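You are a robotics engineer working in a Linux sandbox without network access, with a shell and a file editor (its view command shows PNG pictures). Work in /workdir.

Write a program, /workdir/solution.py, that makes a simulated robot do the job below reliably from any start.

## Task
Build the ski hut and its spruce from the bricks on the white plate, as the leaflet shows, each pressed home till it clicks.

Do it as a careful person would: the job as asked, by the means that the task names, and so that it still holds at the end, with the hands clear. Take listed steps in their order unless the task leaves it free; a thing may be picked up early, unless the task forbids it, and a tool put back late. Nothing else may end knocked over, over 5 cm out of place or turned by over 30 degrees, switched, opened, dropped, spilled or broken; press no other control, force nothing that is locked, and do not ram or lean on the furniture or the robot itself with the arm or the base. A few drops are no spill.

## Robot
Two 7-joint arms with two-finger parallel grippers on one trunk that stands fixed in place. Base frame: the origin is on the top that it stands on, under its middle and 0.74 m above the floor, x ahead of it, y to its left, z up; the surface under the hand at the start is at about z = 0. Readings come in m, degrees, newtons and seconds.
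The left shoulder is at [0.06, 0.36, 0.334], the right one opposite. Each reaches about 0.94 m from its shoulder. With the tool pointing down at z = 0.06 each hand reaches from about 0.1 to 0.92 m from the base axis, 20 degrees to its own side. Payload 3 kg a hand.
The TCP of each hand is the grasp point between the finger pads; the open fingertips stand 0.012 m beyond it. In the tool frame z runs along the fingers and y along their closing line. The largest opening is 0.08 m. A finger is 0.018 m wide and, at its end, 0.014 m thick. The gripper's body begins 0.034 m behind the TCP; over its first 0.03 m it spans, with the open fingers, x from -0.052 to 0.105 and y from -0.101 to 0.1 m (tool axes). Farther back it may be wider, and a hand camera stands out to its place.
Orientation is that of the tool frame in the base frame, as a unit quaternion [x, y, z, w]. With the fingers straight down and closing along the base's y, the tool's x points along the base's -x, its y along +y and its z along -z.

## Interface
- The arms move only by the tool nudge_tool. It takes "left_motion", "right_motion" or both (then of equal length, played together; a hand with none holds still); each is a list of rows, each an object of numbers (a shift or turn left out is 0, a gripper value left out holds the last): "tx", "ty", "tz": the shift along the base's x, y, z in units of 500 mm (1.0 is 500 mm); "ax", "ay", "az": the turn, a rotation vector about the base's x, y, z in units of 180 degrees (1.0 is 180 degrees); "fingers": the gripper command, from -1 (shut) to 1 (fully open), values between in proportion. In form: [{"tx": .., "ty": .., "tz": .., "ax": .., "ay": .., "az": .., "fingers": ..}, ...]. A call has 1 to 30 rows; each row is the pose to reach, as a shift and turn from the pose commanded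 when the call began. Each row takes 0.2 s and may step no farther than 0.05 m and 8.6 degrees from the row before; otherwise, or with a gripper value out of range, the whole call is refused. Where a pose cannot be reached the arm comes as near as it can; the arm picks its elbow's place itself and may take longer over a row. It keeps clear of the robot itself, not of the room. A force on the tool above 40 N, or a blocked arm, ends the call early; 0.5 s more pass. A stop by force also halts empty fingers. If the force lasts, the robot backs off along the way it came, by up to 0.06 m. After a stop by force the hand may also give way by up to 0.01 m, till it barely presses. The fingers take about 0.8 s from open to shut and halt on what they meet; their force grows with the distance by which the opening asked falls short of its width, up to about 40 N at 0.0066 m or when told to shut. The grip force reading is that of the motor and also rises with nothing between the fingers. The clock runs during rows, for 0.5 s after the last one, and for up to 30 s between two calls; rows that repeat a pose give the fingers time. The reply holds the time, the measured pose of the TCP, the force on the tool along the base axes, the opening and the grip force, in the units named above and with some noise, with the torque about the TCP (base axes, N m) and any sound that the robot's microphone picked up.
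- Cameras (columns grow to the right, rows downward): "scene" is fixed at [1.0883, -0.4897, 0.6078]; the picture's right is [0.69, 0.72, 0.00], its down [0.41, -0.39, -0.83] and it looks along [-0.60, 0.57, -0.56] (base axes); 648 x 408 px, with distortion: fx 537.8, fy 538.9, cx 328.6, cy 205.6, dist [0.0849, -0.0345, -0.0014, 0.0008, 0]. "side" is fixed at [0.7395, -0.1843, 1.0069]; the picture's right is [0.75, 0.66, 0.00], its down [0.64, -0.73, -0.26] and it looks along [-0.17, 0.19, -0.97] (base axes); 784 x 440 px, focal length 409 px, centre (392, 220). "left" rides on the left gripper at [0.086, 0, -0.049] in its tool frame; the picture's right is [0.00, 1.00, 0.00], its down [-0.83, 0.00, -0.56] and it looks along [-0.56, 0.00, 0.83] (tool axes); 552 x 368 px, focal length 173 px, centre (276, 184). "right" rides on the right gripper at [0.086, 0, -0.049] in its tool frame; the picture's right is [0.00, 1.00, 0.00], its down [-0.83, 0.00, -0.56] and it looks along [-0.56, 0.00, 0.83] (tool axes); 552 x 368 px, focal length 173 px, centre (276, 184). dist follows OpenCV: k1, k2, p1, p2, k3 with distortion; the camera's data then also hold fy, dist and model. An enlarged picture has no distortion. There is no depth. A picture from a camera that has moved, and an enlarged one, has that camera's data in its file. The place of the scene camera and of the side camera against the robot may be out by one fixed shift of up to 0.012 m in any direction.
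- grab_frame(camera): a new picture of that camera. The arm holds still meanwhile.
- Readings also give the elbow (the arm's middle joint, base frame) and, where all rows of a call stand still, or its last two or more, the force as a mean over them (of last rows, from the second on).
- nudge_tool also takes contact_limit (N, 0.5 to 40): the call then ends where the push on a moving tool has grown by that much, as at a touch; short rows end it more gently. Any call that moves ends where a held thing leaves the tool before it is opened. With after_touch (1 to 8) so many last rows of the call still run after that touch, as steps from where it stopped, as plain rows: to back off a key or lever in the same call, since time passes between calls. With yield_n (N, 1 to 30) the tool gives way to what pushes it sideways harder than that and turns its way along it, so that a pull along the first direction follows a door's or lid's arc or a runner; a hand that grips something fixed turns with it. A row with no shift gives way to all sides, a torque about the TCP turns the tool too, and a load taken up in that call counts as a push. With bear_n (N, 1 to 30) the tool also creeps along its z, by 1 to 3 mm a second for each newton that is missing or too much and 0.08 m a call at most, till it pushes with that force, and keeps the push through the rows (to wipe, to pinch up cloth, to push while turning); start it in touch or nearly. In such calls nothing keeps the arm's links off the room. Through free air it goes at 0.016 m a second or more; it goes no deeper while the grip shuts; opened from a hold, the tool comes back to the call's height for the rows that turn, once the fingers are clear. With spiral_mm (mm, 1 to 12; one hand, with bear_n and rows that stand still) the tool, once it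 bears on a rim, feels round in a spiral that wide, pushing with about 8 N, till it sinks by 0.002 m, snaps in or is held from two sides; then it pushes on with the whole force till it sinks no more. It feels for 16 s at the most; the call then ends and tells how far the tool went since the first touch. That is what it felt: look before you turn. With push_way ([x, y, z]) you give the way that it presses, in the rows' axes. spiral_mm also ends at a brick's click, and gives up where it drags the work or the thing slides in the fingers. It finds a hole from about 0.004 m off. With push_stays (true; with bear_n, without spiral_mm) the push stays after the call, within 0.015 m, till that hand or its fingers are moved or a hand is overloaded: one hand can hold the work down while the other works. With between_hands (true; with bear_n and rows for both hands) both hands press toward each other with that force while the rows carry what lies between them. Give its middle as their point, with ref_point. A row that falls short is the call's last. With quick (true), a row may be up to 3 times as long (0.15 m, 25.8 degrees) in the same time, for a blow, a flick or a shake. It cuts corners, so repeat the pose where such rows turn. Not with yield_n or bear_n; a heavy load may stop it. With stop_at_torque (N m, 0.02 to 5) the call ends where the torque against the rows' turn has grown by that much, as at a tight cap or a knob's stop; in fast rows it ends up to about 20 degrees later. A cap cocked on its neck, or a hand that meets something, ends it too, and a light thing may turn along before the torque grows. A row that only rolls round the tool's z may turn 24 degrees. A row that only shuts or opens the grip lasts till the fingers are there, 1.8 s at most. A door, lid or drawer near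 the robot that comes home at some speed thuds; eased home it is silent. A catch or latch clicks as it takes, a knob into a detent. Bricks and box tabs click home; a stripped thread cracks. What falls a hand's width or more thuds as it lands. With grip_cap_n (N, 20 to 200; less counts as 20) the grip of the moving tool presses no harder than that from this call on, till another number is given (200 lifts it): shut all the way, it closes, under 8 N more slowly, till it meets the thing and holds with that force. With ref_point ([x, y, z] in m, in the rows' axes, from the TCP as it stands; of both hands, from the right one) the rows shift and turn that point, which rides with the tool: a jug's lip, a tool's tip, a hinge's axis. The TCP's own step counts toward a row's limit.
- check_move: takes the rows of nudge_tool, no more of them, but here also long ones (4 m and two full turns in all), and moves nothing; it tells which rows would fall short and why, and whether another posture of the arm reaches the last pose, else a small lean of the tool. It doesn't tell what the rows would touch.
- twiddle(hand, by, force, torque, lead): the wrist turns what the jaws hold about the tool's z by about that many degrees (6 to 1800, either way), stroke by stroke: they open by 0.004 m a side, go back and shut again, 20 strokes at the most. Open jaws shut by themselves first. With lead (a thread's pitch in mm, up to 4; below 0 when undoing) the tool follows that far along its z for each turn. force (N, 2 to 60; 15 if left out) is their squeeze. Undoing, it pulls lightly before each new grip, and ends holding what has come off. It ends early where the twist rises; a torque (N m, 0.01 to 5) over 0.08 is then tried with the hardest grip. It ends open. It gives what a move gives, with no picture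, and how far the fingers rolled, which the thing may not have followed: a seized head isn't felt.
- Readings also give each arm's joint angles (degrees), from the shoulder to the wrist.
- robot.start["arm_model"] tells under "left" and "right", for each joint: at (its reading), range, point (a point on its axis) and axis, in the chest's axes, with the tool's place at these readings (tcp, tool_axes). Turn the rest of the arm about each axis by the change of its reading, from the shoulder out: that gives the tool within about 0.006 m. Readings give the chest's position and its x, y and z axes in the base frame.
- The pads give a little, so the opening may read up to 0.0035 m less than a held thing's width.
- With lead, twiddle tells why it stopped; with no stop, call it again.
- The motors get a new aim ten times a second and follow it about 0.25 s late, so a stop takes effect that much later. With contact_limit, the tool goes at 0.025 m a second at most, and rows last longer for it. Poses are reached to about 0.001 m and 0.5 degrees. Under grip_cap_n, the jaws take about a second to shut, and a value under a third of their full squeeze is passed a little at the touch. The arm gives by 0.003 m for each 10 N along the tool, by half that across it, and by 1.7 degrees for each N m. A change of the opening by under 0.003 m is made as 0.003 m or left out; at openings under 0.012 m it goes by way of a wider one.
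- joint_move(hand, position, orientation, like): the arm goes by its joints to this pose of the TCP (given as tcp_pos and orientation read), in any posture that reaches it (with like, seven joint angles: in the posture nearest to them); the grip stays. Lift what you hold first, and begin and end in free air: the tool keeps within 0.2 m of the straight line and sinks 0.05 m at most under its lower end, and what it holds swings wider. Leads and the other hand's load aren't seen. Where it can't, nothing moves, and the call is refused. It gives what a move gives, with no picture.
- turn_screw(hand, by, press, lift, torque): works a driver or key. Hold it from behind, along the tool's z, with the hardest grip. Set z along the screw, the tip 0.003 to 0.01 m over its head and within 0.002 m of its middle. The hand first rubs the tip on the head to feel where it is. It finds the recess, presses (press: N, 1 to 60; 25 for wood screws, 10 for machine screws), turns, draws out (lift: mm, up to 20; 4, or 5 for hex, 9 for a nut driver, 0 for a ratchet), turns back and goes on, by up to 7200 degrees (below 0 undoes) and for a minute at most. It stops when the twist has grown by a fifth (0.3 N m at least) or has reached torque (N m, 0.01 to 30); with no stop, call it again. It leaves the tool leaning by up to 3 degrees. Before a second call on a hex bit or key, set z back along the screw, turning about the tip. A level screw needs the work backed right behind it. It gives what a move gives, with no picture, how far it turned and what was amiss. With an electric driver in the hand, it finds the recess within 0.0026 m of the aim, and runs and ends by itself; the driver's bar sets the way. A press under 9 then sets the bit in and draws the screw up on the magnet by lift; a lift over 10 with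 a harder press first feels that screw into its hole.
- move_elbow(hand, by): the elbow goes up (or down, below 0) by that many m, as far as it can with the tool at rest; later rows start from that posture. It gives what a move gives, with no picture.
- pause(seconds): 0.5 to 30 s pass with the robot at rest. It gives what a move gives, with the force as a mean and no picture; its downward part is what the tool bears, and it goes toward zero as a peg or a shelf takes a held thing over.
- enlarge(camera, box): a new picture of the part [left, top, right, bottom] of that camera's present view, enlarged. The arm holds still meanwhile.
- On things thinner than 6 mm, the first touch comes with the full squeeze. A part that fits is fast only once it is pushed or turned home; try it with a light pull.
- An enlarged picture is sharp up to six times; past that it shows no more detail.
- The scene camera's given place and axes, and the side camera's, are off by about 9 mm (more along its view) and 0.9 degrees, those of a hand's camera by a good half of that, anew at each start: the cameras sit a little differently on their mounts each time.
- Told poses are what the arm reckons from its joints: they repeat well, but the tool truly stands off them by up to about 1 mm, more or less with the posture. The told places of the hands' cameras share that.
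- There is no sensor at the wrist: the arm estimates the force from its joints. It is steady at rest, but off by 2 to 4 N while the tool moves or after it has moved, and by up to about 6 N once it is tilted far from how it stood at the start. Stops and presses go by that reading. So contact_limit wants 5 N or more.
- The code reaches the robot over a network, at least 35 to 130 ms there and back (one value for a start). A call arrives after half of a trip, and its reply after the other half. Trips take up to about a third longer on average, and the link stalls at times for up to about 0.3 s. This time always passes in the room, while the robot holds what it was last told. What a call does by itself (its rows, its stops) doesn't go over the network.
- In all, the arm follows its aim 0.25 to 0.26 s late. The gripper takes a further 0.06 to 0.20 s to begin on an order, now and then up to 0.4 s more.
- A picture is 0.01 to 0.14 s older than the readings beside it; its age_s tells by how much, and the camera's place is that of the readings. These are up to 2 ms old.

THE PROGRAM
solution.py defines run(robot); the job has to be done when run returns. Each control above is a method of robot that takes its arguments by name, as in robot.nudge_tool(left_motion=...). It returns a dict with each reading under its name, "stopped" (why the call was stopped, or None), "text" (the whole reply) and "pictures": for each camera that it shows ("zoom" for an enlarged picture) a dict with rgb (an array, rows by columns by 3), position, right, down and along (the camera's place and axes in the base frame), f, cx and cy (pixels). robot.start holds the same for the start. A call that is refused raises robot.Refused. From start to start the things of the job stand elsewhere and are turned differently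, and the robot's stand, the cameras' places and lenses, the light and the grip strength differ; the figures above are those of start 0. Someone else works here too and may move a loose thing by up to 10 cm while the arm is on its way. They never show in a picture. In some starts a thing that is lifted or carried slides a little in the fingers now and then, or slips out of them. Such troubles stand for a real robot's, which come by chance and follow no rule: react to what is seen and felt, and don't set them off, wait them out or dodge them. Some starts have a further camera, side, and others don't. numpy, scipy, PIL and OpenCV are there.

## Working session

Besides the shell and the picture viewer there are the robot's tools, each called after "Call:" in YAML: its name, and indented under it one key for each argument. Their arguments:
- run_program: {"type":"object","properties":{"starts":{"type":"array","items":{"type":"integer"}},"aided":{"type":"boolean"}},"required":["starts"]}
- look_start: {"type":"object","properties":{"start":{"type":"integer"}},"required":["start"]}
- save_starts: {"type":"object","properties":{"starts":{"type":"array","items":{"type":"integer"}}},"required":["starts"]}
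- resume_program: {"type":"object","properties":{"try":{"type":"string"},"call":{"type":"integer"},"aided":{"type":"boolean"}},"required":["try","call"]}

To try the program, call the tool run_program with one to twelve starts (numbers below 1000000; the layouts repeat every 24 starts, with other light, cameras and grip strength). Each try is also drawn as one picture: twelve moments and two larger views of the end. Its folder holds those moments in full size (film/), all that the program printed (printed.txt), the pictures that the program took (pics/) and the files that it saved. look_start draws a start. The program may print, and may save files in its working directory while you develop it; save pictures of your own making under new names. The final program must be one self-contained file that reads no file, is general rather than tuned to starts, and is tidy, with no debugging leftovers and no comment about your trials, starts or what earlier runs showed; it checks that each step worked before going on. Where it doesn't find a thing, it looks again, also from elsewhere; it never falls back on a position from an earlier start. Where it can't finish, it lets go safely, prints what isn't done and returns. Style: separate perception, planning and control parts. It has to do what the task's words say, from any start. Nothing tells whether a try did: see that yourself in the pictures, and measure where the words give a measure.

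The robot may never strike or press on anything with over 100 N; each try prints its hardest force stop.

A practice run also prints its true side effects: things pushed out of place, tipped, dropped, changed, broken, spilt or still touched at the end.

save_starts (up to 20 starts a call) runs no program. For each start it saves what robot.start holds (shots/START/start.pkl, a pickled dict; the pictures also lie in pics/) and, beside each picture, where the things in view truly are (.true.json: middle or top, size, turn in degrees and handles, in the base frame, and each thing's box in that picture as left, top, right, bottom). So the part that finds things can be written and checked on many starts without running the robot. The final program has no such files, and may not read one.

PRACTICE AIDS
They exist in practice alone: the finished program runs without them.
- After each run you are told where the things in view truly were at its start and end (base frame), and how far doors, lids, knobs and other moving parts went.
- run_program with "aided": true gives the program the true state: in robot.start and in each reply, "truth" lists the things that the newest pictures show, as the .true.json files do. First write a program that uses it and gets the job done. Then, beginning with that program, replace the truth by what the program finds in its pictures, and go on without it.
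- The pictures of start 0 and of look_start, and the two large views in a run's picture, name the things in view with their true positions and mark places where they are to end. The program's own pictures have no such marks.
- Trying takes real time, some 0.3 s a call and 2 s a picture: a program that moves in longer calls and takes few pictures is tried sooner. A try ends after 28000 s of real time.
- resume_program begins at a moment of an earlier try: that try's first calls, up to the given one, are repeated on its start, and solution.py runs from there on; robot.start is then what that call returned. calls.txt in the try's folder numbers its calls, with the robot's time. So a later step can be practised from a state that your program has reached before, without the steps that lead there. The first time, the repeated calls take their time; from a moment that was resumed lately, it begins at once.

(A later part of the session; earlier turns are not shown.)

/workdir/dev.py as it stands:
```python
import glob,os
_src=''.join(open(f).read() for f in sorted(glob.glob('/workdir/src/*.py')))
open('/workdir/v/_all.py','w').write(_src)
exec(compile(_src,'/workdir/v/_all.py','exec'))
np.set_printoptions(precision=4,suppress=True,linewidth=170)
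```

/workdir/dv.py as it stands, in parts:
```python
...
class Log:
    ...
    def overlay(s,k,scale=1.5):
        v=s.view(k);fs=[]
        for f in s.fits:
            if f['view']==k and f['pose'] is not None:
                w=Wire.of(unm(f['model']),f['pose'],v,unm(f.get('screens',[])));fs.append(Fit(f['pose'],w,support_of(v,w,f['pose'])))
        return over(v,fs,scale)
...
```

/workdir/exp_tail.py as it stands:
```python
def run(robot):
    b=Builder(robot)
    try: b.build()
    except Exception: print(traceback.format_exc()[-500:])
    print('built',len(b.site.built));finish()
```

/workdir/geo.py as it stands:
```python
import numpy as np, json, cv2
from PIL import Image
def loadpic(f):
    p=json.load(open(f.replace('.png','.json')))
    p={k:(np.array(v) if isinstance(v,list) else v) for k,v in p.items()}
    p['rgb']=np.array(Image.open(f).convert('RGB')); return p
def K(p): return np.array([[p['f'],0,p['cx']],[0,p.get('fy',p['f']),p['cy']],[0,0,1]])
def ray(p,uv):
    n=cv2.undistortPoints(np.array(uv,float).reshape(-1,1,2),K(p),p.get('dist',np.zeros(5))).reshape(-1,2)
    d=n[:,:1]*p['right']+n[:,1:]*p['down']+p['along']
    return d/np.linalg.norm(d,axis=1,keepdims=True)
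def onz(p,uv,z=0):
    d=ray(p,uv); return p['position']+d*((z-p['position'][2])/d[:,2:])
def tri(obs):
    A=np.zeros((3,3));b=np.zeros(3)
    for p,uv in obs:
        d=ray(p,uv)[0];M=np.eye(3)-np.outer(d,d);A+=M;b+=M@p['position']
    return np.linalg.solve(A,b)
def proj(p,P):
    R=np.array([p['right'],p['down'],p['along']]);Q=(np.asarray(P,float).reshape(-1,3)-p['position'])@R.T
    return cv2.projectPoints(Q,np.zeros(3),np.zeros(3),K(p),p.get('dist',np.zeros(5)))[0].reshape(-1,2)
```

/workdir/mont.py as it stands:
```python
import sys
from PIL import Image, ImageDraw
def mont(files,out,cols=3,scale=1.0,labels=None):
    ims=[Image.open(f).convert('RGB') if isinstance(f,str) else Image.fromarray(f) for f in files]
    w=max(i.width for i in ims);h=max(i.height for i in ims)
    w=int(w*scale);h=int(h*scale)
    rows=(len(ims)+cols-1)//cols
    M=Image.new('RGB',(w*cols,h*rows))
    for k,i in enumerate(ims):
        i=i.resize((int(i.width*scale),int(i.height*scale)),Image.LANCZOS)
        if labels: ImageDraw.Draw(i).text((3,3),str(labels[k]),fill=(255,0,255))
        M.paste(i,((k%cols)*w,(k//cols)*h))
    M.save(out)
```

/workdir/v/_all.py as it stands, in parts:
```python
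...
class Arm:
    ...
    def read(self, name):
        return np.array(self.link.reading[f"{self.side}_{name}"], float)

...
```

```bash
cd /workdir && cat src/f_site.py src/g_arm.py src/h_job.py; cat dv.py
```

```text
# ======================================================================================
# What is known about the site
# ======================================================================================

class Site:
    """The robot's picture of its table: the plate, the bricks on and off it, and what stands around."""

    def __init__(self, chains):
        self.chains = chains
        self.fixtures = fixtures(chains.values())
        self.furniture = []
        self.plate = None
        self.built = []         # the seats that are filled, in the plate's frame
        self.loose = []
        self.ground = []        # points where bricks were seen lying: the table is sound between them
        self.working = None     # the arm that is out over the table; the other one is parked

    def rest_pose(self, side):
        shoulder = self.chains[side].shoulder
        return tool_pose((0.40, shoulder[1] + math.copysign(0.12, shoulder[1]), 0.42), 0)

    def model(self):
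        """The plate with what is built on it, in the plate's frame."""
        return [PLATE, *self.built]

    def assembly(self):
        return [] if self.plate is None else [brick.moved(self.plate) for brick in self.model()]

    def safe_height(self):
        """The height at which a hand with a brick passes over all that is built, wherever that stands."""
        return max(brick.pose[2, 3] + brick.shape.height for brick in [*self.model(), *self.loose]) + 0.04

    def missing(self):
        """The open seats for which no loose brick is known."""
        spare, seats = list(self.loose), []
        for seat in (seat for seat in SEATS if seat not in self.built):
            brick = next((brick for brick in spare if brick.like(seat)), None)
            spare.remove(brick) if brick else seats.append(seat)
        return seats

    def note(self, brick):
        """Enters a brick that was just seen, in place of any that was thought to lie there."""
        self.loose = [other for other in self.loose if gap(other.pose, brick.pose)[0] > 0.024] + [brick]
        self.ground.append(brick.pose[:2, 3])

    def surroundings(self, without=None):
        """For each arm, what it has to keep clear of while the other one is parked."""
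        bricks = self.assembly() + [brick for brick in self.loose if brick is not without]
        around = {}
        for side, other in itertools.permutations(self.chains):
            chain, rest = self.chains[other], self.rest_pose(other)
            hand = apply(rest, [(0, -0.06, -0.06), (0, 0.06, -0.06), (0.07, 0, -0.06), (0, 0, -0.02)])
            balls = np.vstack([chain.balls(chain.solve(rest)[0])[0], hand]), np.append(chain.ball_radius, [0.06] * 4)
            around[side] = Surroundings(self.chains[side], self.fixtures + self.furniture, balls, bricks)
        return around

    def free_spots(self, without=None):
        """Places on the table, as (x, y), with room to set a brick down."""
        hull = cv2.convexHull(np.float32(self.ground))
        spots = grid(*[np.arange(low, high, 0.03) for low, high in zip(hull[:, 0].min(0), hull[:, 0].max(0))], [0.01])
        spots = spots[[cv2.pointPolygonTest(hull, (float(x), float(y)), False) >= 0 for x, y, _ in spots]]
        blocks = [brick.bulk for brick in self.assembly() + self.loose if brick is not without]
        for block in blocks + self.fixtures + self.furniture:
            spots = spots[block.distance(spots) > 0.055]
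        return spots[:, :2]


# ======================================================================================
# Control: one arm, its fingers and its camera
# ======================================================================================

class Hindered(Exception):
    """A step didn't come out as planned."""


class Link:
    """The line to the robot; it keeps the newest readings."""

    def __init__(self, robot):
        self.robot, self.reading = robot, robot.start

    def call(self, control, **arguments):
        try:
            reply = getattr(self.robot, control)(**arguments)
        except self.robot.Refused as refusal:
            raise Hindered(f"{control} was refused: {refusal}") from refusal
        if "left_tcp_pos" in reply:
            self.reading = reply
        return reply


class Arm:
    MOST_ROWS = 20

    def __init__(self, link, side):
        self.link, self.side = link, side
        self.chain = Chain(link.reading["arm_model"][side], chest_pose(link.reading))
        self.lens = link.reading["pictures"][side]
        self.mount = invert(self.tool) @ camera_pose(self.lens)
        self.correction = np.eye(4)         # from the camera's pose as told to its true one

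    def read(self, name):
        return np.array(self.link.reading[f"{self.side}_{name}"], float)

    @property
    def tool(self):
        return pose(self.read("tcp_pos"), Rotation.from_quat(self.read("orientation")).as_rotvec())

    @property
    def opening(self):
        return float(self.read("opening"))

    # ---- motion

    def send(self, steps, opening=None, **options):
        """Plays rows of (shift, rotation vector), each counted from the pose commanded so far."""
        rows = [dict(zip(("tx", "ty", "tz", "ax", "ay", "az"), np.append(np.divide(shift, 0.5), np.divide(turn, math.pi)).tolist()))
                for shift, turn in steps]
        if opening is not None:
            rows[0]["fingers"] = float(np.clip(2 * opening / WIDEST - 1, -1, 1))
        return self.link.call("nudge_tool", **{f"{self.side}_motion": rows}, **options)

    def follow(self, poses, opening=None, **options):
        """Moves through the poses; raises Hindered if the arm is stopped or falls short."""
        for first in range(0, len(poses), self.MOST_ROWS):
            start, part = self.tool, poses[first:first + self.MOST_ROWS]
            part = glide(start, part[0])[:-1] + part
            reply = self.send([(p[:3, 3] - start[:3, 3], rotvec_of(p @ invert(start))) for p in part], opening, **options)
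            if reply["stopped"]:
                raise Hindered(f"the {self.side} arm was stopped: {reply['stopped']}")
            distance, angle = gap(self.tool, part[-1])
            if distance > 6 * MM or angle > 3 * DEG:
                raise Hindered(f"the {self.side} arm fell short by {distance / MM:.0f} mm")

    def go(self, target, opening=None, **options):
        self.follow(glide(self.tool, target), opening, **options)

    def set_fingers(self, opening):
        self.send([((0, 0, 0), (0, 0, 0))], opening)

    def right_elbow(self):
        """Brings the elbow back over the arm's plane, where the planner expects it."""
        (wanted,), _ = self.chain.solve(self.tool)
        if abs(self.read("joint angles")[2] * DEG - wanted[2]) > 25 * DEG:
            self.link.call("move_elbow", hand=self.side, by=0.2)

    # ---- camera

    def _view(self, picture):
        blocks = finger_blocks(self.opening) + HAND_BLOCKS[:1]
        return View.of(picture, self.correction, [block.moved(self.tool) for block in blocks])

    def look(self):
        return self._view(self.link.call("grab_frame", camera=self.side)["pictures"][self.side])

    def look_at(self, point, radius):
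        """An enlarged view of what lies within `radius` of the point."""
        size = np.array(self.lens["rgb"].shape[1::-1])
        wide = View(self.lens["rgb"], self.tool @ self.mount @ self.correction, self.lens["f"], size / 2)
        pixels = wide.project(point + radius * np.vstack([np.eye(3), -np.eye(3)]) * (1, 1, 0.5))
        half = size / 2 * np.clip((np.ptp(pixels, axis=0) / size).max(), 1 / 6, 1)
        middle = np.clip((pixels.min(0) + pixels.max(0)) / 2, half, size - half)
        box = np.rint([*(middle - half), *(middle + half)]).astype(int).tolist()
        return self._view(self.link.call("enlarge", camera=self.side, box=box)["pictures"]["zoom"])


# ======================================================================================
# Control: looking over the site
# ======================================================================================

LOOKOUT_HEIGHT = 0.38
LOOKOUTS = [(0.62, 0.06, -25), (0.25, 0.10, -90)]          # x, y and heading of the left hand; the right one mirrors them
MORE_LOOKOUTS = [(0.30, 0.22, 0), (0.66, 0.22, 40), (0.42, -0.12, -60), (0.50, 0.0, -150)]
UNCALIBRATED = np.array([1.0, 1.0, 8 * MM, 1.5 * DEG, 1.5 * DEG, 9.0])


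class Crew:
    """The two arms at their site: one moves at a time, along planned routes."""

    def __init__(self, robot):
        self.link = Link(robot)
        self.arms = {side: Arm(self.link, side) for side in ("left", "right")}
        self.site = Site({side: arm.chain for side, arm in self.arms.items()})

    def get_ready(self):
        for side, arm in self.arms.items():
            arm.go(raised(arm.tool, self.site.rest_pose(side)[2, 3] - arm.tool[2, 3]), WIDEST)
            arm.go(self.site.rest_pose(side))

    def park(self):
        side = self.site.working
        if side:
            self.travel(self.arms[side], self.site.rest_pose(side))
            self.site.working = None

    def use(self, side):
        if self.site.working != side:
            self.park()
            self.site.working = side
        return self.arms[side]

    def travel(self, arm, target, opening=None, load=None):
        around = self.site.surroundings()[arm.side]
        legs = around.route(arm.tool, target, opening or arm.opening, load, self.site.safe_height())
        if legs is None:
            raise Hindered(f"the {arm.side} arm has no clear way")
        for leg in legs:
            arm.follow(leg, opening)
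        arm.right_elbow()


class Surveyor:
    """Fills in the site from the hand cameras."""

    def __init__(self, crew):
        self.crew, self.site = crew, crew.site
        self.sightings = {side: [] for side in crew.arms}

    def tour(self, lookouts, sides=None):
        """Brings a hand to each of the lookouts that it can reach, and yields its arm there."""
        for side in sides or sorted(self.crew.arms, key=lambda side: side != self.site.working):
            sense = 1 if side == "left" else -1
            for x, y, heading in lookouts:
                arm = self.crew.use(side)
                try:
                    self.crew.travel(arm, tool_pose((x, sense * y, LOOKOUT_HEIGHT), sense * heading * DEG, 20 * DEG), WIDEST)
                except Hindered as trouble:
                    print(f"A lookout is passed over: {trouble}.")
                    continue
                yield arm

    def survey(self):
        """Finds the furniture and the plate, calibrates the cameras and then finds the bricks."""
        views = []
        for arm in self.tour(LOOKOUTS):
            views.append((arm, arm.look()))
            self.sight_plate(arm, views[-1][1])
        self.map_room([view for _, view in views])
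        for arm in self.tour(MORE_LOOKOUTS) if self.site.plate is None else ():
            if self.sight_plate(arm, arm.look()):
                break
        if self.site.plate is None:
            raise Hindered("the white plate isn't found")
        for side in sorted(self.crew.arms, key=lambda side: side != self.site.working):
            self.calibrate_camera(self.crew.use(side))
            for arm in self.tour(LOOKOUTS, [side]):
                self.scan(arm)
        for arm, view in views:
            view.camera = view.camera @ arm.correction
        self.map_room([view for _, view in views])

    def map_room(self, views):
        foot, score = find_leaflet(views)
        leaflet = leaflet_blocks(foot)
        self.site.furniture = leaflet + find_bins(views, leaflet + self.site.fixtures)
        self.site.ground += list(apply(foot, [(-0.2, 0, 0), (0.2, 0, 0)])[:, :2])
        self.site.ground += [chain.shoulder[:2] for chain in self.site.chains.values()]

    def sight_plate(self, arm, view):
        """Looks for the bare plate from afar and notes the sighting for the camera's calibration."""
        for guess in TableMap(view, self.site.fixtures).plate_guesses()[:3]:
            close = arm.look_at(guess[:3, 3], 0.1)
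            fit = locate(close, [PLATE], guess, 0.012, 6 * DEG, freedom=UNCALIBRATED)
            if fit.quality > TRUSTED:
                self.note_plate(arm, close, fit)
                return True
        return False

    def note_plate(self, arm, view, fit):
        known = fit.pose if self.site.plate is None else self.site.plate
        frame = min(BASE.alike(fit.pose), key=lambda frame: gap(frame, known)[1])
        self.sightings[arm.side].append((view.camera @ invert(arm.correction), invert(view.camera) @ frame))
        self.site.plate = flat_pose(*frame[:2, 3], yaw_of(frame))

    def calibration_poses(self, arm):
        """Four poses close over the plate, with the hand turned as differently as it can be."""
        around, options = self.site.surroundings()[arm.side], []
        outward = self.site.plate[:3, 3] - arm.chain.shoulder
        outward[2] = 0
        spot = self.site.plate[:3, 3] - unit(outward) * max(0, np.linalg.norm(outward) - 0.74)
        for turn in range(12):
            for height in (0.09, 0.14, 0.2):
                tool = tool_pose(spot + (0, 0, height), turn * 30 * DEG)
                tool = tool @ pose((0, 0.03 * (-1) ** turn, 0))
                if around.allows([tool], WIDEST, spare=0.015):
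                    options.append((arm.chain.solve(tool)[0][0, 6], tool))
                    break
        options.sort(key=lambda option: option[0])
        return [options[k][1] for k in np.unique(np.linspace(0.5, len(options) - 1, 4).astype(int))] if options else []

    def calibrate_camera(self, arm):
        sightings = self.sightings[arm.side]
        for tool in self.calibration_poses(arm):
            if sightings:
                arm.correction, self.site.plate, misfit = calibrate(sightings, self.site.plate)
            self.crew.travel(arm, tool, WIDEST)
            view = arm.look_at(self.site.plate[:3, 3], 0.085)
            fit = locate(view, [PLATE], self.site.plate, 0.012, 2 * DEG, freedom=UNCALIBRATED)
            if fit.quality > TRUSTED:
                self.note_plate(arm, view, fit)
        arm.correction, self.site.plate, misfit = calibrate(sightings, self.site.plate)

    def scan(self, arm):
        """Brings the list of loose bricks up to date with what this hand's camera sees."""
        site = self.site
        table = TableMap(arm.look(), site.fixtures + site.furniture + site.assembly())
        site.loose = [brick for brick in site.loose if not table.is_bare(brick)]
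        table.explain(site.loose)
        for _ in range(40):
            spot = table.next_spot()
            if spot is None or not site.missing():
                return
            brick, _ = identify(arm.look_at(spot, 0.055), spot, site.assembly())
            if brick:
                site.note(brick)
                table.explain([brick])


from dev import *
import geo,tr,glob,time,pickle,json
from mont import mont
from PIL import Image
def over(view,fits,scale=2):
    im=cv2.resize(view.rgb,None,fx=scale,fy=scale,interpolation=cv2.INTER_CUBIC)
    for f in fits:
        px,_=f.wire.draw(f.pose,view)
        for (u,v),s in zip(px,f.support):
            cv2.circle(im,(int(((u+.5)*scale-.5)*8),int(((v+.5)*scale-.5)*8)),8,(0,255,255) if s>0.5 else (255,0,255),-1,cv2.LINE_AA,3)
    return im
def ps(T): 
    r=Rotation.from_matrix(T[:3,:3]).as_euler('xyz',degrees=True)
    return '(%.2f %.2f %.2f | %.2f %.2f %.2f)'%(*(T[:3,3]*1000),*r)
def lastrun(): return sorted(glob.glob('/workdir/runs/*'))[-1]
SH={s.name:s for s in (BASE,)+SHAPES}
def unm(m): return [Box(p,c) if n=='box' else Brick(SH[n],c,p) for n,c,p in m]
class Log:
    def __init__(s,run):
        if not run.startswith(('runs','/')): run=sorted(glob.glob(f'/workdir/runs/{run}*'))[0]
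        s.d=pickle.load(open(run+'/log.pkl','rb'));s.views=s.d['views'];s.fits=s.d['fits'];s.site=s.d.get('site')
    def view(s,k):
        e=s.views[k];v=View(cv2.imdecode(e['jpg'],1),e['camera'],e['focal'],e['centre'],[b.moved(e['tool']) for b in finger_blocks(e['opening'])+HAND_BLOCKS[:1]]);v.index=k;return v
    def overlay(s,k,scale=1.5):
        v=s.view(k);fs=[]
        for f in s.fits:
            if f['view']==k and f['pose'] is not None:
                w=Wire.of(unm(f['model']),f['pose'],v,unm(f.get('screens',[])));fs.append(Fit(f['pose'],w,support_of(v,w,f['pose'])))
        return over(v,fs,scale)
def drawbox(im,v,b,c=(255,0,255),s=1,o=(0,0)):
    P=b.corners()
    for a in range(8):
        for k in (1,2,4):
            if not a&k:
                L=np.linspace(P[a],P[a|k],20);L=L[(L-v.eye)@v.camera[:3,2]>0.02]
                if len(L)>1: cv2.polylines(im,[np.rint((v.project(L)+.5-o)*s-.5).clip(-5000,5000).astype(np.int32)],False,c,1,cv2.LINE_AA)
```

```bash
cd /workdir && ls runs/010_start18 runs/010_start18/film | head -40; tail -22 runs/010_start18/calls.txt | cut -c1-260; cat runs/010_start18/printed.txt; ls runs
```

```text
runs/010_start18:
calls.txt
film
film.png
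log.pkl
notes.txt
pics
printed.txt
solution.py

runs/010_start18/film:
00_0s.png
01_12s.png
02_25s.png
03_30s.png
04_42s.png
05_53s.png
06_65s.png
07_80s.png
08_98s.png
09_104s.png
10_116s.png
11_125s.png
77 108.7 s nudge_tool
78 108.9 s enlarge
79 109.8 s nudge_tool
80 109.9 s enlarge
81 110.8 s nudge_tool
82 110.9 s enlarge
83 111.8 s nudge_tool
84 111.9 s enlarge
85 112.9 s nudge_tool
86 113.0 s enlarge
87 113.9 s nudge_tool
88 114.9 s nudge_tool
89 115.9 s nudge_tool
90 116.9 s nudge_tool
91 117.9 s nudge_tool
92 118.9 s nudge_tool
93 120.0 s nudge_tool
94 121.0 s nudge_tool
95 122.0 s nudge_tool
96 123.0 s nudge_tool
97 124.0 s nudge_tool
98 124.8 s nudge_tool
  ~~~~~~~~~~^^
  File "solution.py", line 1666, in go_on
    self.advance([seat for seat in seats if seat not in self.site.built])
    ~~~~~~~~~~~~^^^^^^^^^^^^^^^^^^^^^^^^^^^^^^^^^^^^^^^^^^^^^^^^^^^^^^^^^
  File "solution.py", line 1676, in advance
    self.place(arm, load, transfer.seat, transfer.put)
    ~~~~~~~~~~^^^^^^^^^^^^^^^^^^^^^^^^^^^^^^^^^^^^^^^^
  File "solution.py", line 1751, in place
    raise Hindered(f"the {load} hasn't clicked")
<run_path>.Hindered: the brown 2x4 hasn't clicked

built 0
real 156 s, cpu 16 s, 47 views
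003_start18
004_start18
005_start18
006_start18
007_start18
008_start13
008_start20
009_start15
009_start5
010_start18
```

```bash
cd /workdir && python -c "
from mont import mont
mont(['runs/010_start18/film/10_116s.png','runs/010_start18/film/11_125s.png'],'v/a.png',2,1.0)
"; python - <<'E'
import sys; sys.path.insert(0,'/workdir')
from dv import *
L=Log('010_start18')
Image.fromarray(np.hstack([L.overlay(41,1.4),L.overlay(46,1.4)])).save('/workdir/v/b.png')
E
```

```text
(no output)
```

View /workdir/v/a.png

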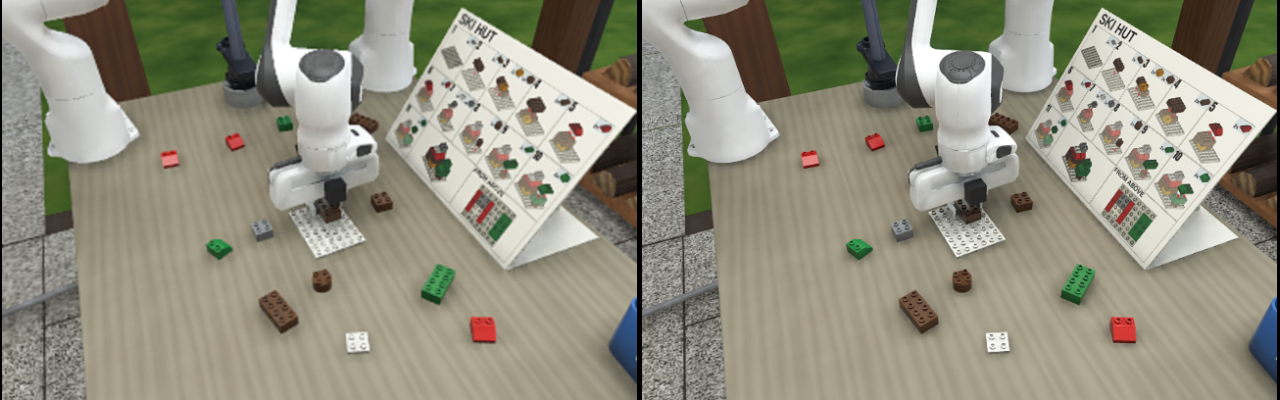

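View /workdir/v/b.png

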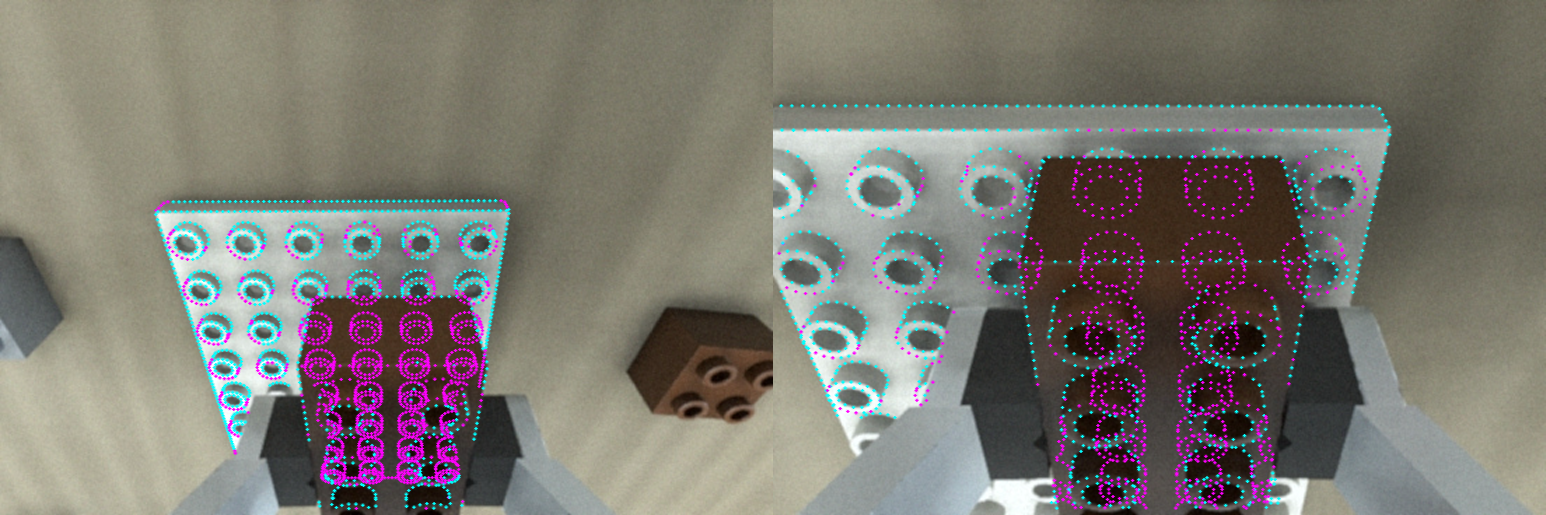

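```bash
cd /workdir && cat build.sh && cat dev.py && cat > solution.py <<'E'
import numpy as np
from PIL import Image
def run(robot):
    s=robot.start
    print(list(s.keys()))
    print(s['text'][:900])
    r=robot.enlarge(camera='scene',box=[275,175,383,243]);Image.fromarray(r['pictures']['zoom']['rgb']).save('a.png')
    print([ (t.get('name'),t.get('middle'),t.get('size')) for t in r.get('truth',[])][:5])
    r=robot.enlarge(camera='left',box=[200,130,350,230]);Image.fromarray(r['pictures']['zoom']['rgb']).save('b.png')
    r=robot.enlarge(camera='left',box=[170,170,380,310]);Image.fromarray(r['pictures']['zoom']['rgb']).save('c.png')
    print(r['text'][:600])
E
```

```text
cd /workdir; cat src/*.py dev_log.py exp_tail.py > solution.py; python -c "import solution"
import glob,os
_src=''.join(open(f).read() for f in sorted(glob.glob('/workdir/src/*.py')))
open('/workdir/v/_all.py','w').write(_src)
exec(compile(_src,'/workdir/v/_all.py','exec'))
np.set_printoptions(precision=4,suppress=True,linewidth=170)
```

Call:
resume_program:
  try: "010_start18"
  call: 97
  aided: true

```text
start 18: the program ran to its end; ended at 125 s after 3 calls; force stops 0; side effects: hut is still touched; hut is still touched; picture: runs/011_start18/film.png
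truly, at the start (base frame, m): white base plate middle [0.516, 0.004, 0.005], turned 2.0 degrees; brown two-by-four brick middle [0.664, -0.138, 0.012], turned 13.0 degrees; brown two-by-two brick middle [0.502, 0.124, 0.012], turned -94.0 degrees; yellow two-by-two brick middle [0.353, -0.033, 0.012], turned 176.0 degrees; brown two-by-four brick middle [0.242, 0.211, 0.012], turned 28.0 degrees; brown two-by-four brick middle [0.641, 0.028, 0.012], turned 12.0 degrees; red two-by-two sloped brick middle [0.192, -0.078, 0.012], turned 10.0 degrees; red two-by-two sloped brick middle [0.198, -0.22, 0.012], turned -6.0 degrees; red two-by-two sloped brick middle [0.324, 0.162, 0.012], turned -19.0 degrees; red two-by-two sloped brick middle [0.816, 0.128, 0.012], turned -25.0 degrees; grey two-by-two brick middle [0.483, -0.107, 0.012], turned -178.0 degrees; white two-by-two building plate middle [0.76, -0.049, 0.005], turned -110.0 degrees; brown round brick middle [0.637, -0.054, 0.012], turned 86.0 degrees; green two-by-four brick middle [0.716, 0.115, 0.012], turned -54.0 degrees; green two-by-two sloped brick middle [0.493, -0.188, 0.012], turned 115.0 degrees; green two-by-two sloped brick middle [0.386, 0.135, 0.012], turned -120.0 degrees
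truly, at the end (base frame, m): white base plate middle [0.515, 0.004, 0.005], turned 3.0 degrees; brown two-by-four brick middle [0.664, -0.138, 0.012], turned 13.0 degrees; brown two-by-two brick middle [0.502, 0.124, 0.012], turned -94.0 degrees; yellow two-by-two brick middle [0.353, -0.033, 0.012], turned 176.0 degrees; brown two-by-four brick middle [0.242, 0.211, 0.012], turned 28.0 degrees; brown two-by-four brick middle [0.482, 0.018, 0.019], turned 3.0 degrees; red two-by-two sloped brick middle [0.192, -0.078, 0.012], turned 10.0 degrees; red two-by-two sloped brick middle [0.198, -0.22, 0.012], turned -6.0 degrees; red two-by-two sloped brick middle [0.324, 0.162, 0.012], turned -19.0 degrees; red two-by-two sloped brick middle [0.816, 0.128, 0.012], turned -25.0 degrees; grey two-by-two brick middle [0.483, -0.107, 0.012], turned -178.0 degrees; white two-by-two building plate middle [0.76, -0.049, 0.005], turned -110.0 degrees; brown round brick middle [0.637, -0.054, 0.012], turned 86.0 degrees; green two-by-four brick middle [0.716, 0.115, 0.012], turned -54.0 degrees; green two-by-two sloped brick middle [0.493, -0.188, 0.012], turned 115.0 degrees; green two-by-two sloped brick middle [0.386, 0.135, 0.012], turned -120.0 degrees
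['stopped', 'text', 'time_s', 'left_tcp_pos', 'left_orientation', 'left_wrist_force', 'left_moment', 'left_opening', 'left_grasp_force', 'left_joint angles', 'left_elbow', 'right_tcp_pos', 'right_orientation', 'right_wrist_force', 'right_moment', 'right_opening', 'right_grasp_force', 'right_joint angles', 'right_elbow', "left joints allow a turn about the tool's z of", 'chest position', 'chest axes', 'truth', 'pictures', 'arm_model']
time_s: 124.0
left_tcp_pos: [0.4823, 0.0184, 0.0233]
left_orientation: [-0.024, 1.0, 0.0, -0.001]
left_wrist_force: [-1.7, 11.4, 35.4]
left_moment: [-0.19, 0.0, 0.01]
left_opening: 0.031
left_grasp_force: 25.8
left_joint angles: [47.4, 32.6, -7.2, 126.1, 10.7, 22.0, 34.1]
left_elbow: [0.2292, 0.1911, 0.556]
right_tcp_pos: [0.4002, -0.4794, 0.4203]
right_orientation: [0.0, 1.0, 0.002, 0.0]
right_wrist_force: [-0.1, 1.2, 0.1]
right_moment: [-0.16, -0.13, -0.14]
right_opening: 0.08
right_grasp_force: 0.1
right_joint angles: [7.0, -39.1, -20.8, 139.5, -13.0, 78.1, -6.6]
right_elbow: [-0.0749, -0.406, 0.6278]
left joints allow a turn about the tool's z of: [290.0, -120.0]
chest position: [-0.0001, -0.0, 0.3342]
chest axes: [[1.0, 0.0, 0.0006], [0.0, 1.0, 0.0], [-0.0006, 0.0, 1.0]]
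[('white base plate', None, [0.128, 0.096, 0.011]), ('brown two-by-four brick', None, [0.064, 0.032, 0.023]), ('brown two-by-two brick', None, [0.032, 0.032, 0.023]), ('yellow two-by-two brick', None, [0.032, 0.032, 0.023]), ('brown two-by-four brick', None, [0.064, 0.032, 0.023])]
2.63 times; it has an f, cx and cy of its own
```

```bash
cd /workdir && python -c "
from mont import mont
mont(['runs/011_start18/a.png','runs/011_start18/b.png','runs/011_start18/c.png'],'v/a.png',3,1.0)
"; python - <<'E'
import json,glob
f=glob.glob('/workdir/shots/18/pics/*scene*.true.json')[0]
print(open(f).read()[:700])
E
```

```text
{"time_s": 0.0, "things": [{"name": "white base plate", "centre": [0.516, 0.004, 0.005], "size": [0.128, 0.096, 0.011], "yaw": 2.0, "tilt": 0, "foot_top_z": [0.0, 0.011], "box": [292, 202, 371, 265]}, {"name": "brown two-by-four brick", "centre": [0.664, -0.138, 0.012], "size": [0.064, 0.032, 0.023], "yaw": 13.0, "tilt": 0, "foot_top_z": [0.0, 0.023], "box": [261, 296, 303, 341]}, {"name": "brown two-by-two brick", "centre": [0.502, 0.124, 0.012], "size": [0.032, 0.032, 0.023], "yaw": -94.0, "tilt": 0, "foot_top_z": [0.0, 0.023], "box": [376, 195, 399, 218]}, {"name": "yellow two-by-two brick", "centre": [0.353, -0.033, 0.012], "size": [0.032, 0.032, 0.023], "yaw": 176.0, "tilt": 0, "foot_to
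```

View /workdir/v/a.png

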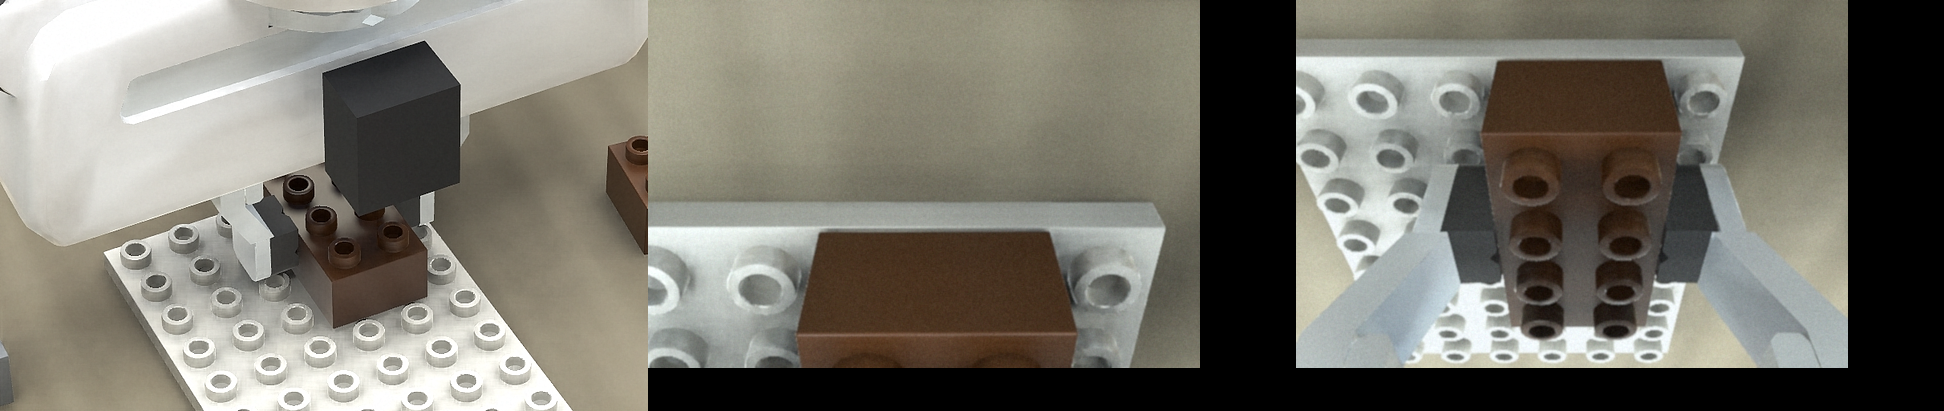

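```bash
cd /workdir && cat src/c2_room.py
python - <<'E'
import glob,json,numpy as np
z=[]
for f in glob.glob('/workdir/shots/*/pics/*scene*.true.json'):
    for t in json.load(open(f))['things']: z.append((t['foot_top_z'][0],t['foot_top_z'][1]))
print(sorted(set(z)))
E
```

```text
# ======================================================================================
# Perception: what stands in the way
# ======================================================================================

AREA = ((-0.15, -0.75), (1.25, 0.85))       # the part of the base plane that is searched
LEAFLET_SIZE, LEAFLET_LEAN = (0.42, 0.297), 30 * DEG
LEAFLET_PRINT = """
.####.......................
.####.......................
.+..++.+..#+.++#+.+.#++..+#.
..+++.............+.....+...
..+....##..+#+...###...+#...
.++++..++...+#+..+#+...##...
..+++..+++...++..++++..+++..
............................
+...+++.+.#+...#+...+##...#.
.++.....+....+....+.........
.+#+...++...++...+++#+.++#+.
.###...##...###+.####.+###+.
.++++..+++..++++.+++#..++#+.
...+..........+....++.......
....+#....+........+++......
..+.#....+##+......###+##...
.++++...+#####.....###+##...
.####+..+#####.....#+#+##...
.++++.....++#......#+#+##...
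...+........+......++++++...
"""


def outline(view, solids, grow=0):
    """A mask of the pixels that the bricks or blocks cover."""
    mask = np.zeros(view.rgb.shape[:2], np.uint8)
    for solid in solids:
        if isinstance(solid, Box):
            corners = surface_points([solid], 0.1)
        else:
            corners = apply(solid.pose, np.vstack([solid.shape.corners, solid.shape.crown]))
        corners = corners[(corners - view.eye) @ view.camera[:3, 2] > 0.01]
        if len(corners) > 2:
            cv2.fillConvexPoly(mask, cv2.convexHull(np.rint(view.project(corners)).astype(np.int32)), 1)
    return cv2.dilate(mask, np.ones((2 * grow + 1,) * 2, np.uint8)) > 0


def stack_levels(views, layers, levels, cell):
    """Lays one value picture per view onto each level; gives the sums as (level, x, y)."""
    xs, ys = (np.arange(low, high, cell) for low, high in zip(*AREA))
    volume = np.zeros((len(levels), len(xs), len(ys)), np.float32)
    for view, layer in zip(views, layers):
        for k, level in enumerate(levels):
            pixels = view.project(grid(xs, ys, [level])).reshape(len(xs), len(ys), 2).astype(np.float32)
            volume[k] += cv2.remap(layer.astype(np.float32), pixels.clip(-9, 9999), None, cv2.INTER_LINEAR)
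    return volume


def find_leaflet(views):
    """The pose of the middle of the leaflet's foot (y points behind it), and how well its print matches."""
    cell = 7.5 * MM
    ink = np.array([[{".": 0, "+": 0.5, "#": 1}[c] for c in row] for row in LEAFLET_PRINT.split()])
    weights = (ink - ink.mean()).ravel() / np.abs(ink - ink.mean()).sum()
    rows, columns = ink.shape
    up = (rows - 0.5 - np.arange(rows)) * LEAFLET_SIZE[1] / rows
    sideways = (np.arange(columns) + 0.5 - columns / 2) * LEAFLET_SIZE[0] / columns
    spots = grid(up * math.sin(LEAFLET_LEAN), sideways)[:, ::-1]
    spot_level = np.repeat(np.arange(rows), columns)
    layers = []
    for view in views:
        bright = cv2.GaussianBlur(view.rgb.min(2).astype(np.float32), (0, 0), 1.5) + 5
        paper = cv2.morphologyEx(bright, cv2.MORPH_CLOSE, np.ones((35, 35), np.uint8))
        pale = cv2.blur(view.rgb.min(2) / (view.rgb.max(2) + 1.0), (25, 25)) > 0.62
        dark = np.minimum(1 - bright / paper, 0.6)
        layers.append((dark - cv2.blur(dark, (45, 45))) * pale * ~outline(view, view.screens, 3))
    volume = stack_levels(views, layers, 0.005 + up * math.cos(LEAFLET_LEAN), cell)
    pad = int(0.3 / cell)
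    padded, (nx, ny) = np.pad(volume, ((0, 0), (pad, pad), (pad, pad))), volume.shape[1:]

    def turned(yaw):
        return spots @ flat_pose(0, 0, yaw)[:2, :2].T / cell

    def coarse(yaw):
        scores = np.zeros((nx, ny), np.float32)
        for (i, j), k, weight in zip(np.rint(turned(yaw)).astype(int) + pad, spot_level, weights):
            scores += np.float32(weight) * padded[k, i:i + nx, j:j + ny]
        return scores.max(), *np.unravel_index(scores.argmax(), scores.shape), yaw

    def fine(i, j, yaw):
        return weights @ ndimage.map_coordinates(volume, [spot_level, *(turned(yaw) + (i, j)).T], order=1), i, j, yaw

    best = max(coarse(yaw) for yaw in np.arange(0, 360, 4) * DEG)
    steps = np.linspace(-1, 1, 7)
    score, i, j, yaw = max(fine(*(best[1:] + step)) for step in grid(steps, steps, 3 * DEG * steps))
    return flat_pose(AREA[0][0] + i * cell, AREA[0][1] + j * cell, yaw), float(score)


def leaflet_blocks(foot):
    """The leaning sheet and the stand behind it."""
    (width, length), half = LEAFLET_SIZE, LEAFLET_SIZE[0] / 2 + 5 * MM
    sheet = foot @ pose((0, 0, 5 * MM), (-LEAFLET_LEAN, 0, 0))
    return [Box.between((-half, -3 * MM, -0.01), (half, 0.02, length + 5 * MM), sheet),
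            Box.between((-width / 2, 0.1, 0), (width / 2, 0.2, 0.14), foot)]


def find_bins(views, screens):
    """Blocks round whatever stands on the table and is blue from every side."""
    cell, height, flare = 0.008, 0.115, 0.009
    masks, blue = [~outline(view, [*view.screens, *screens], 3) for view in views], []
    for view, mask in zip(views, masks):
        r, g, b = np.moveaxis(view.rgb.astype(np.float32), 2, 0)
        found = cv2.morphologyEx(np.uint8((b > 1.7 * r + 8) & (b > 1.15 * g)), cv2.MORPH_OPEN, np.ones((3, 3), np.uint8))
        found = cv2.morphologyEx(found, cv2.MORPH_CLOSE, np.ones((9, 9), np.uint8))
        for contour in cv2.findContours(found, cv2.RETR_EXTERNAL, cv2.CHAIN_APPROX_SIMPLE)[0]:
            cv2.fillConvexPoly(found, cv2.convexHull(contour), 1)
        blue.append(found * mask)
    votes, seen = (stack_levels(views, layers, (0.005, 0.05, 0.09), cell) for layers in (blue, masks))
    labels, count = ndimage.label((votes >= 0.7 * seen - 0.05).all(0) & (votes.sum(0) > 3.5))
    blocks = []
    for label in range(1, count + 1):
        cells = np.argwhere(labels == label)
        if len(cells) >= 30:
            middle, size, angle = cv2.minAreaRect((cells * cell + AREA[0]).astype(np.float32))
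            blocks.append(Box(flat_pose(*middle, angle * DEG, height / 2), np.array([*size, height]) / 2 + (flare, flare, 0)))
    return blocks


[(0.0, 0.011), (0.0, 0.023)]
```

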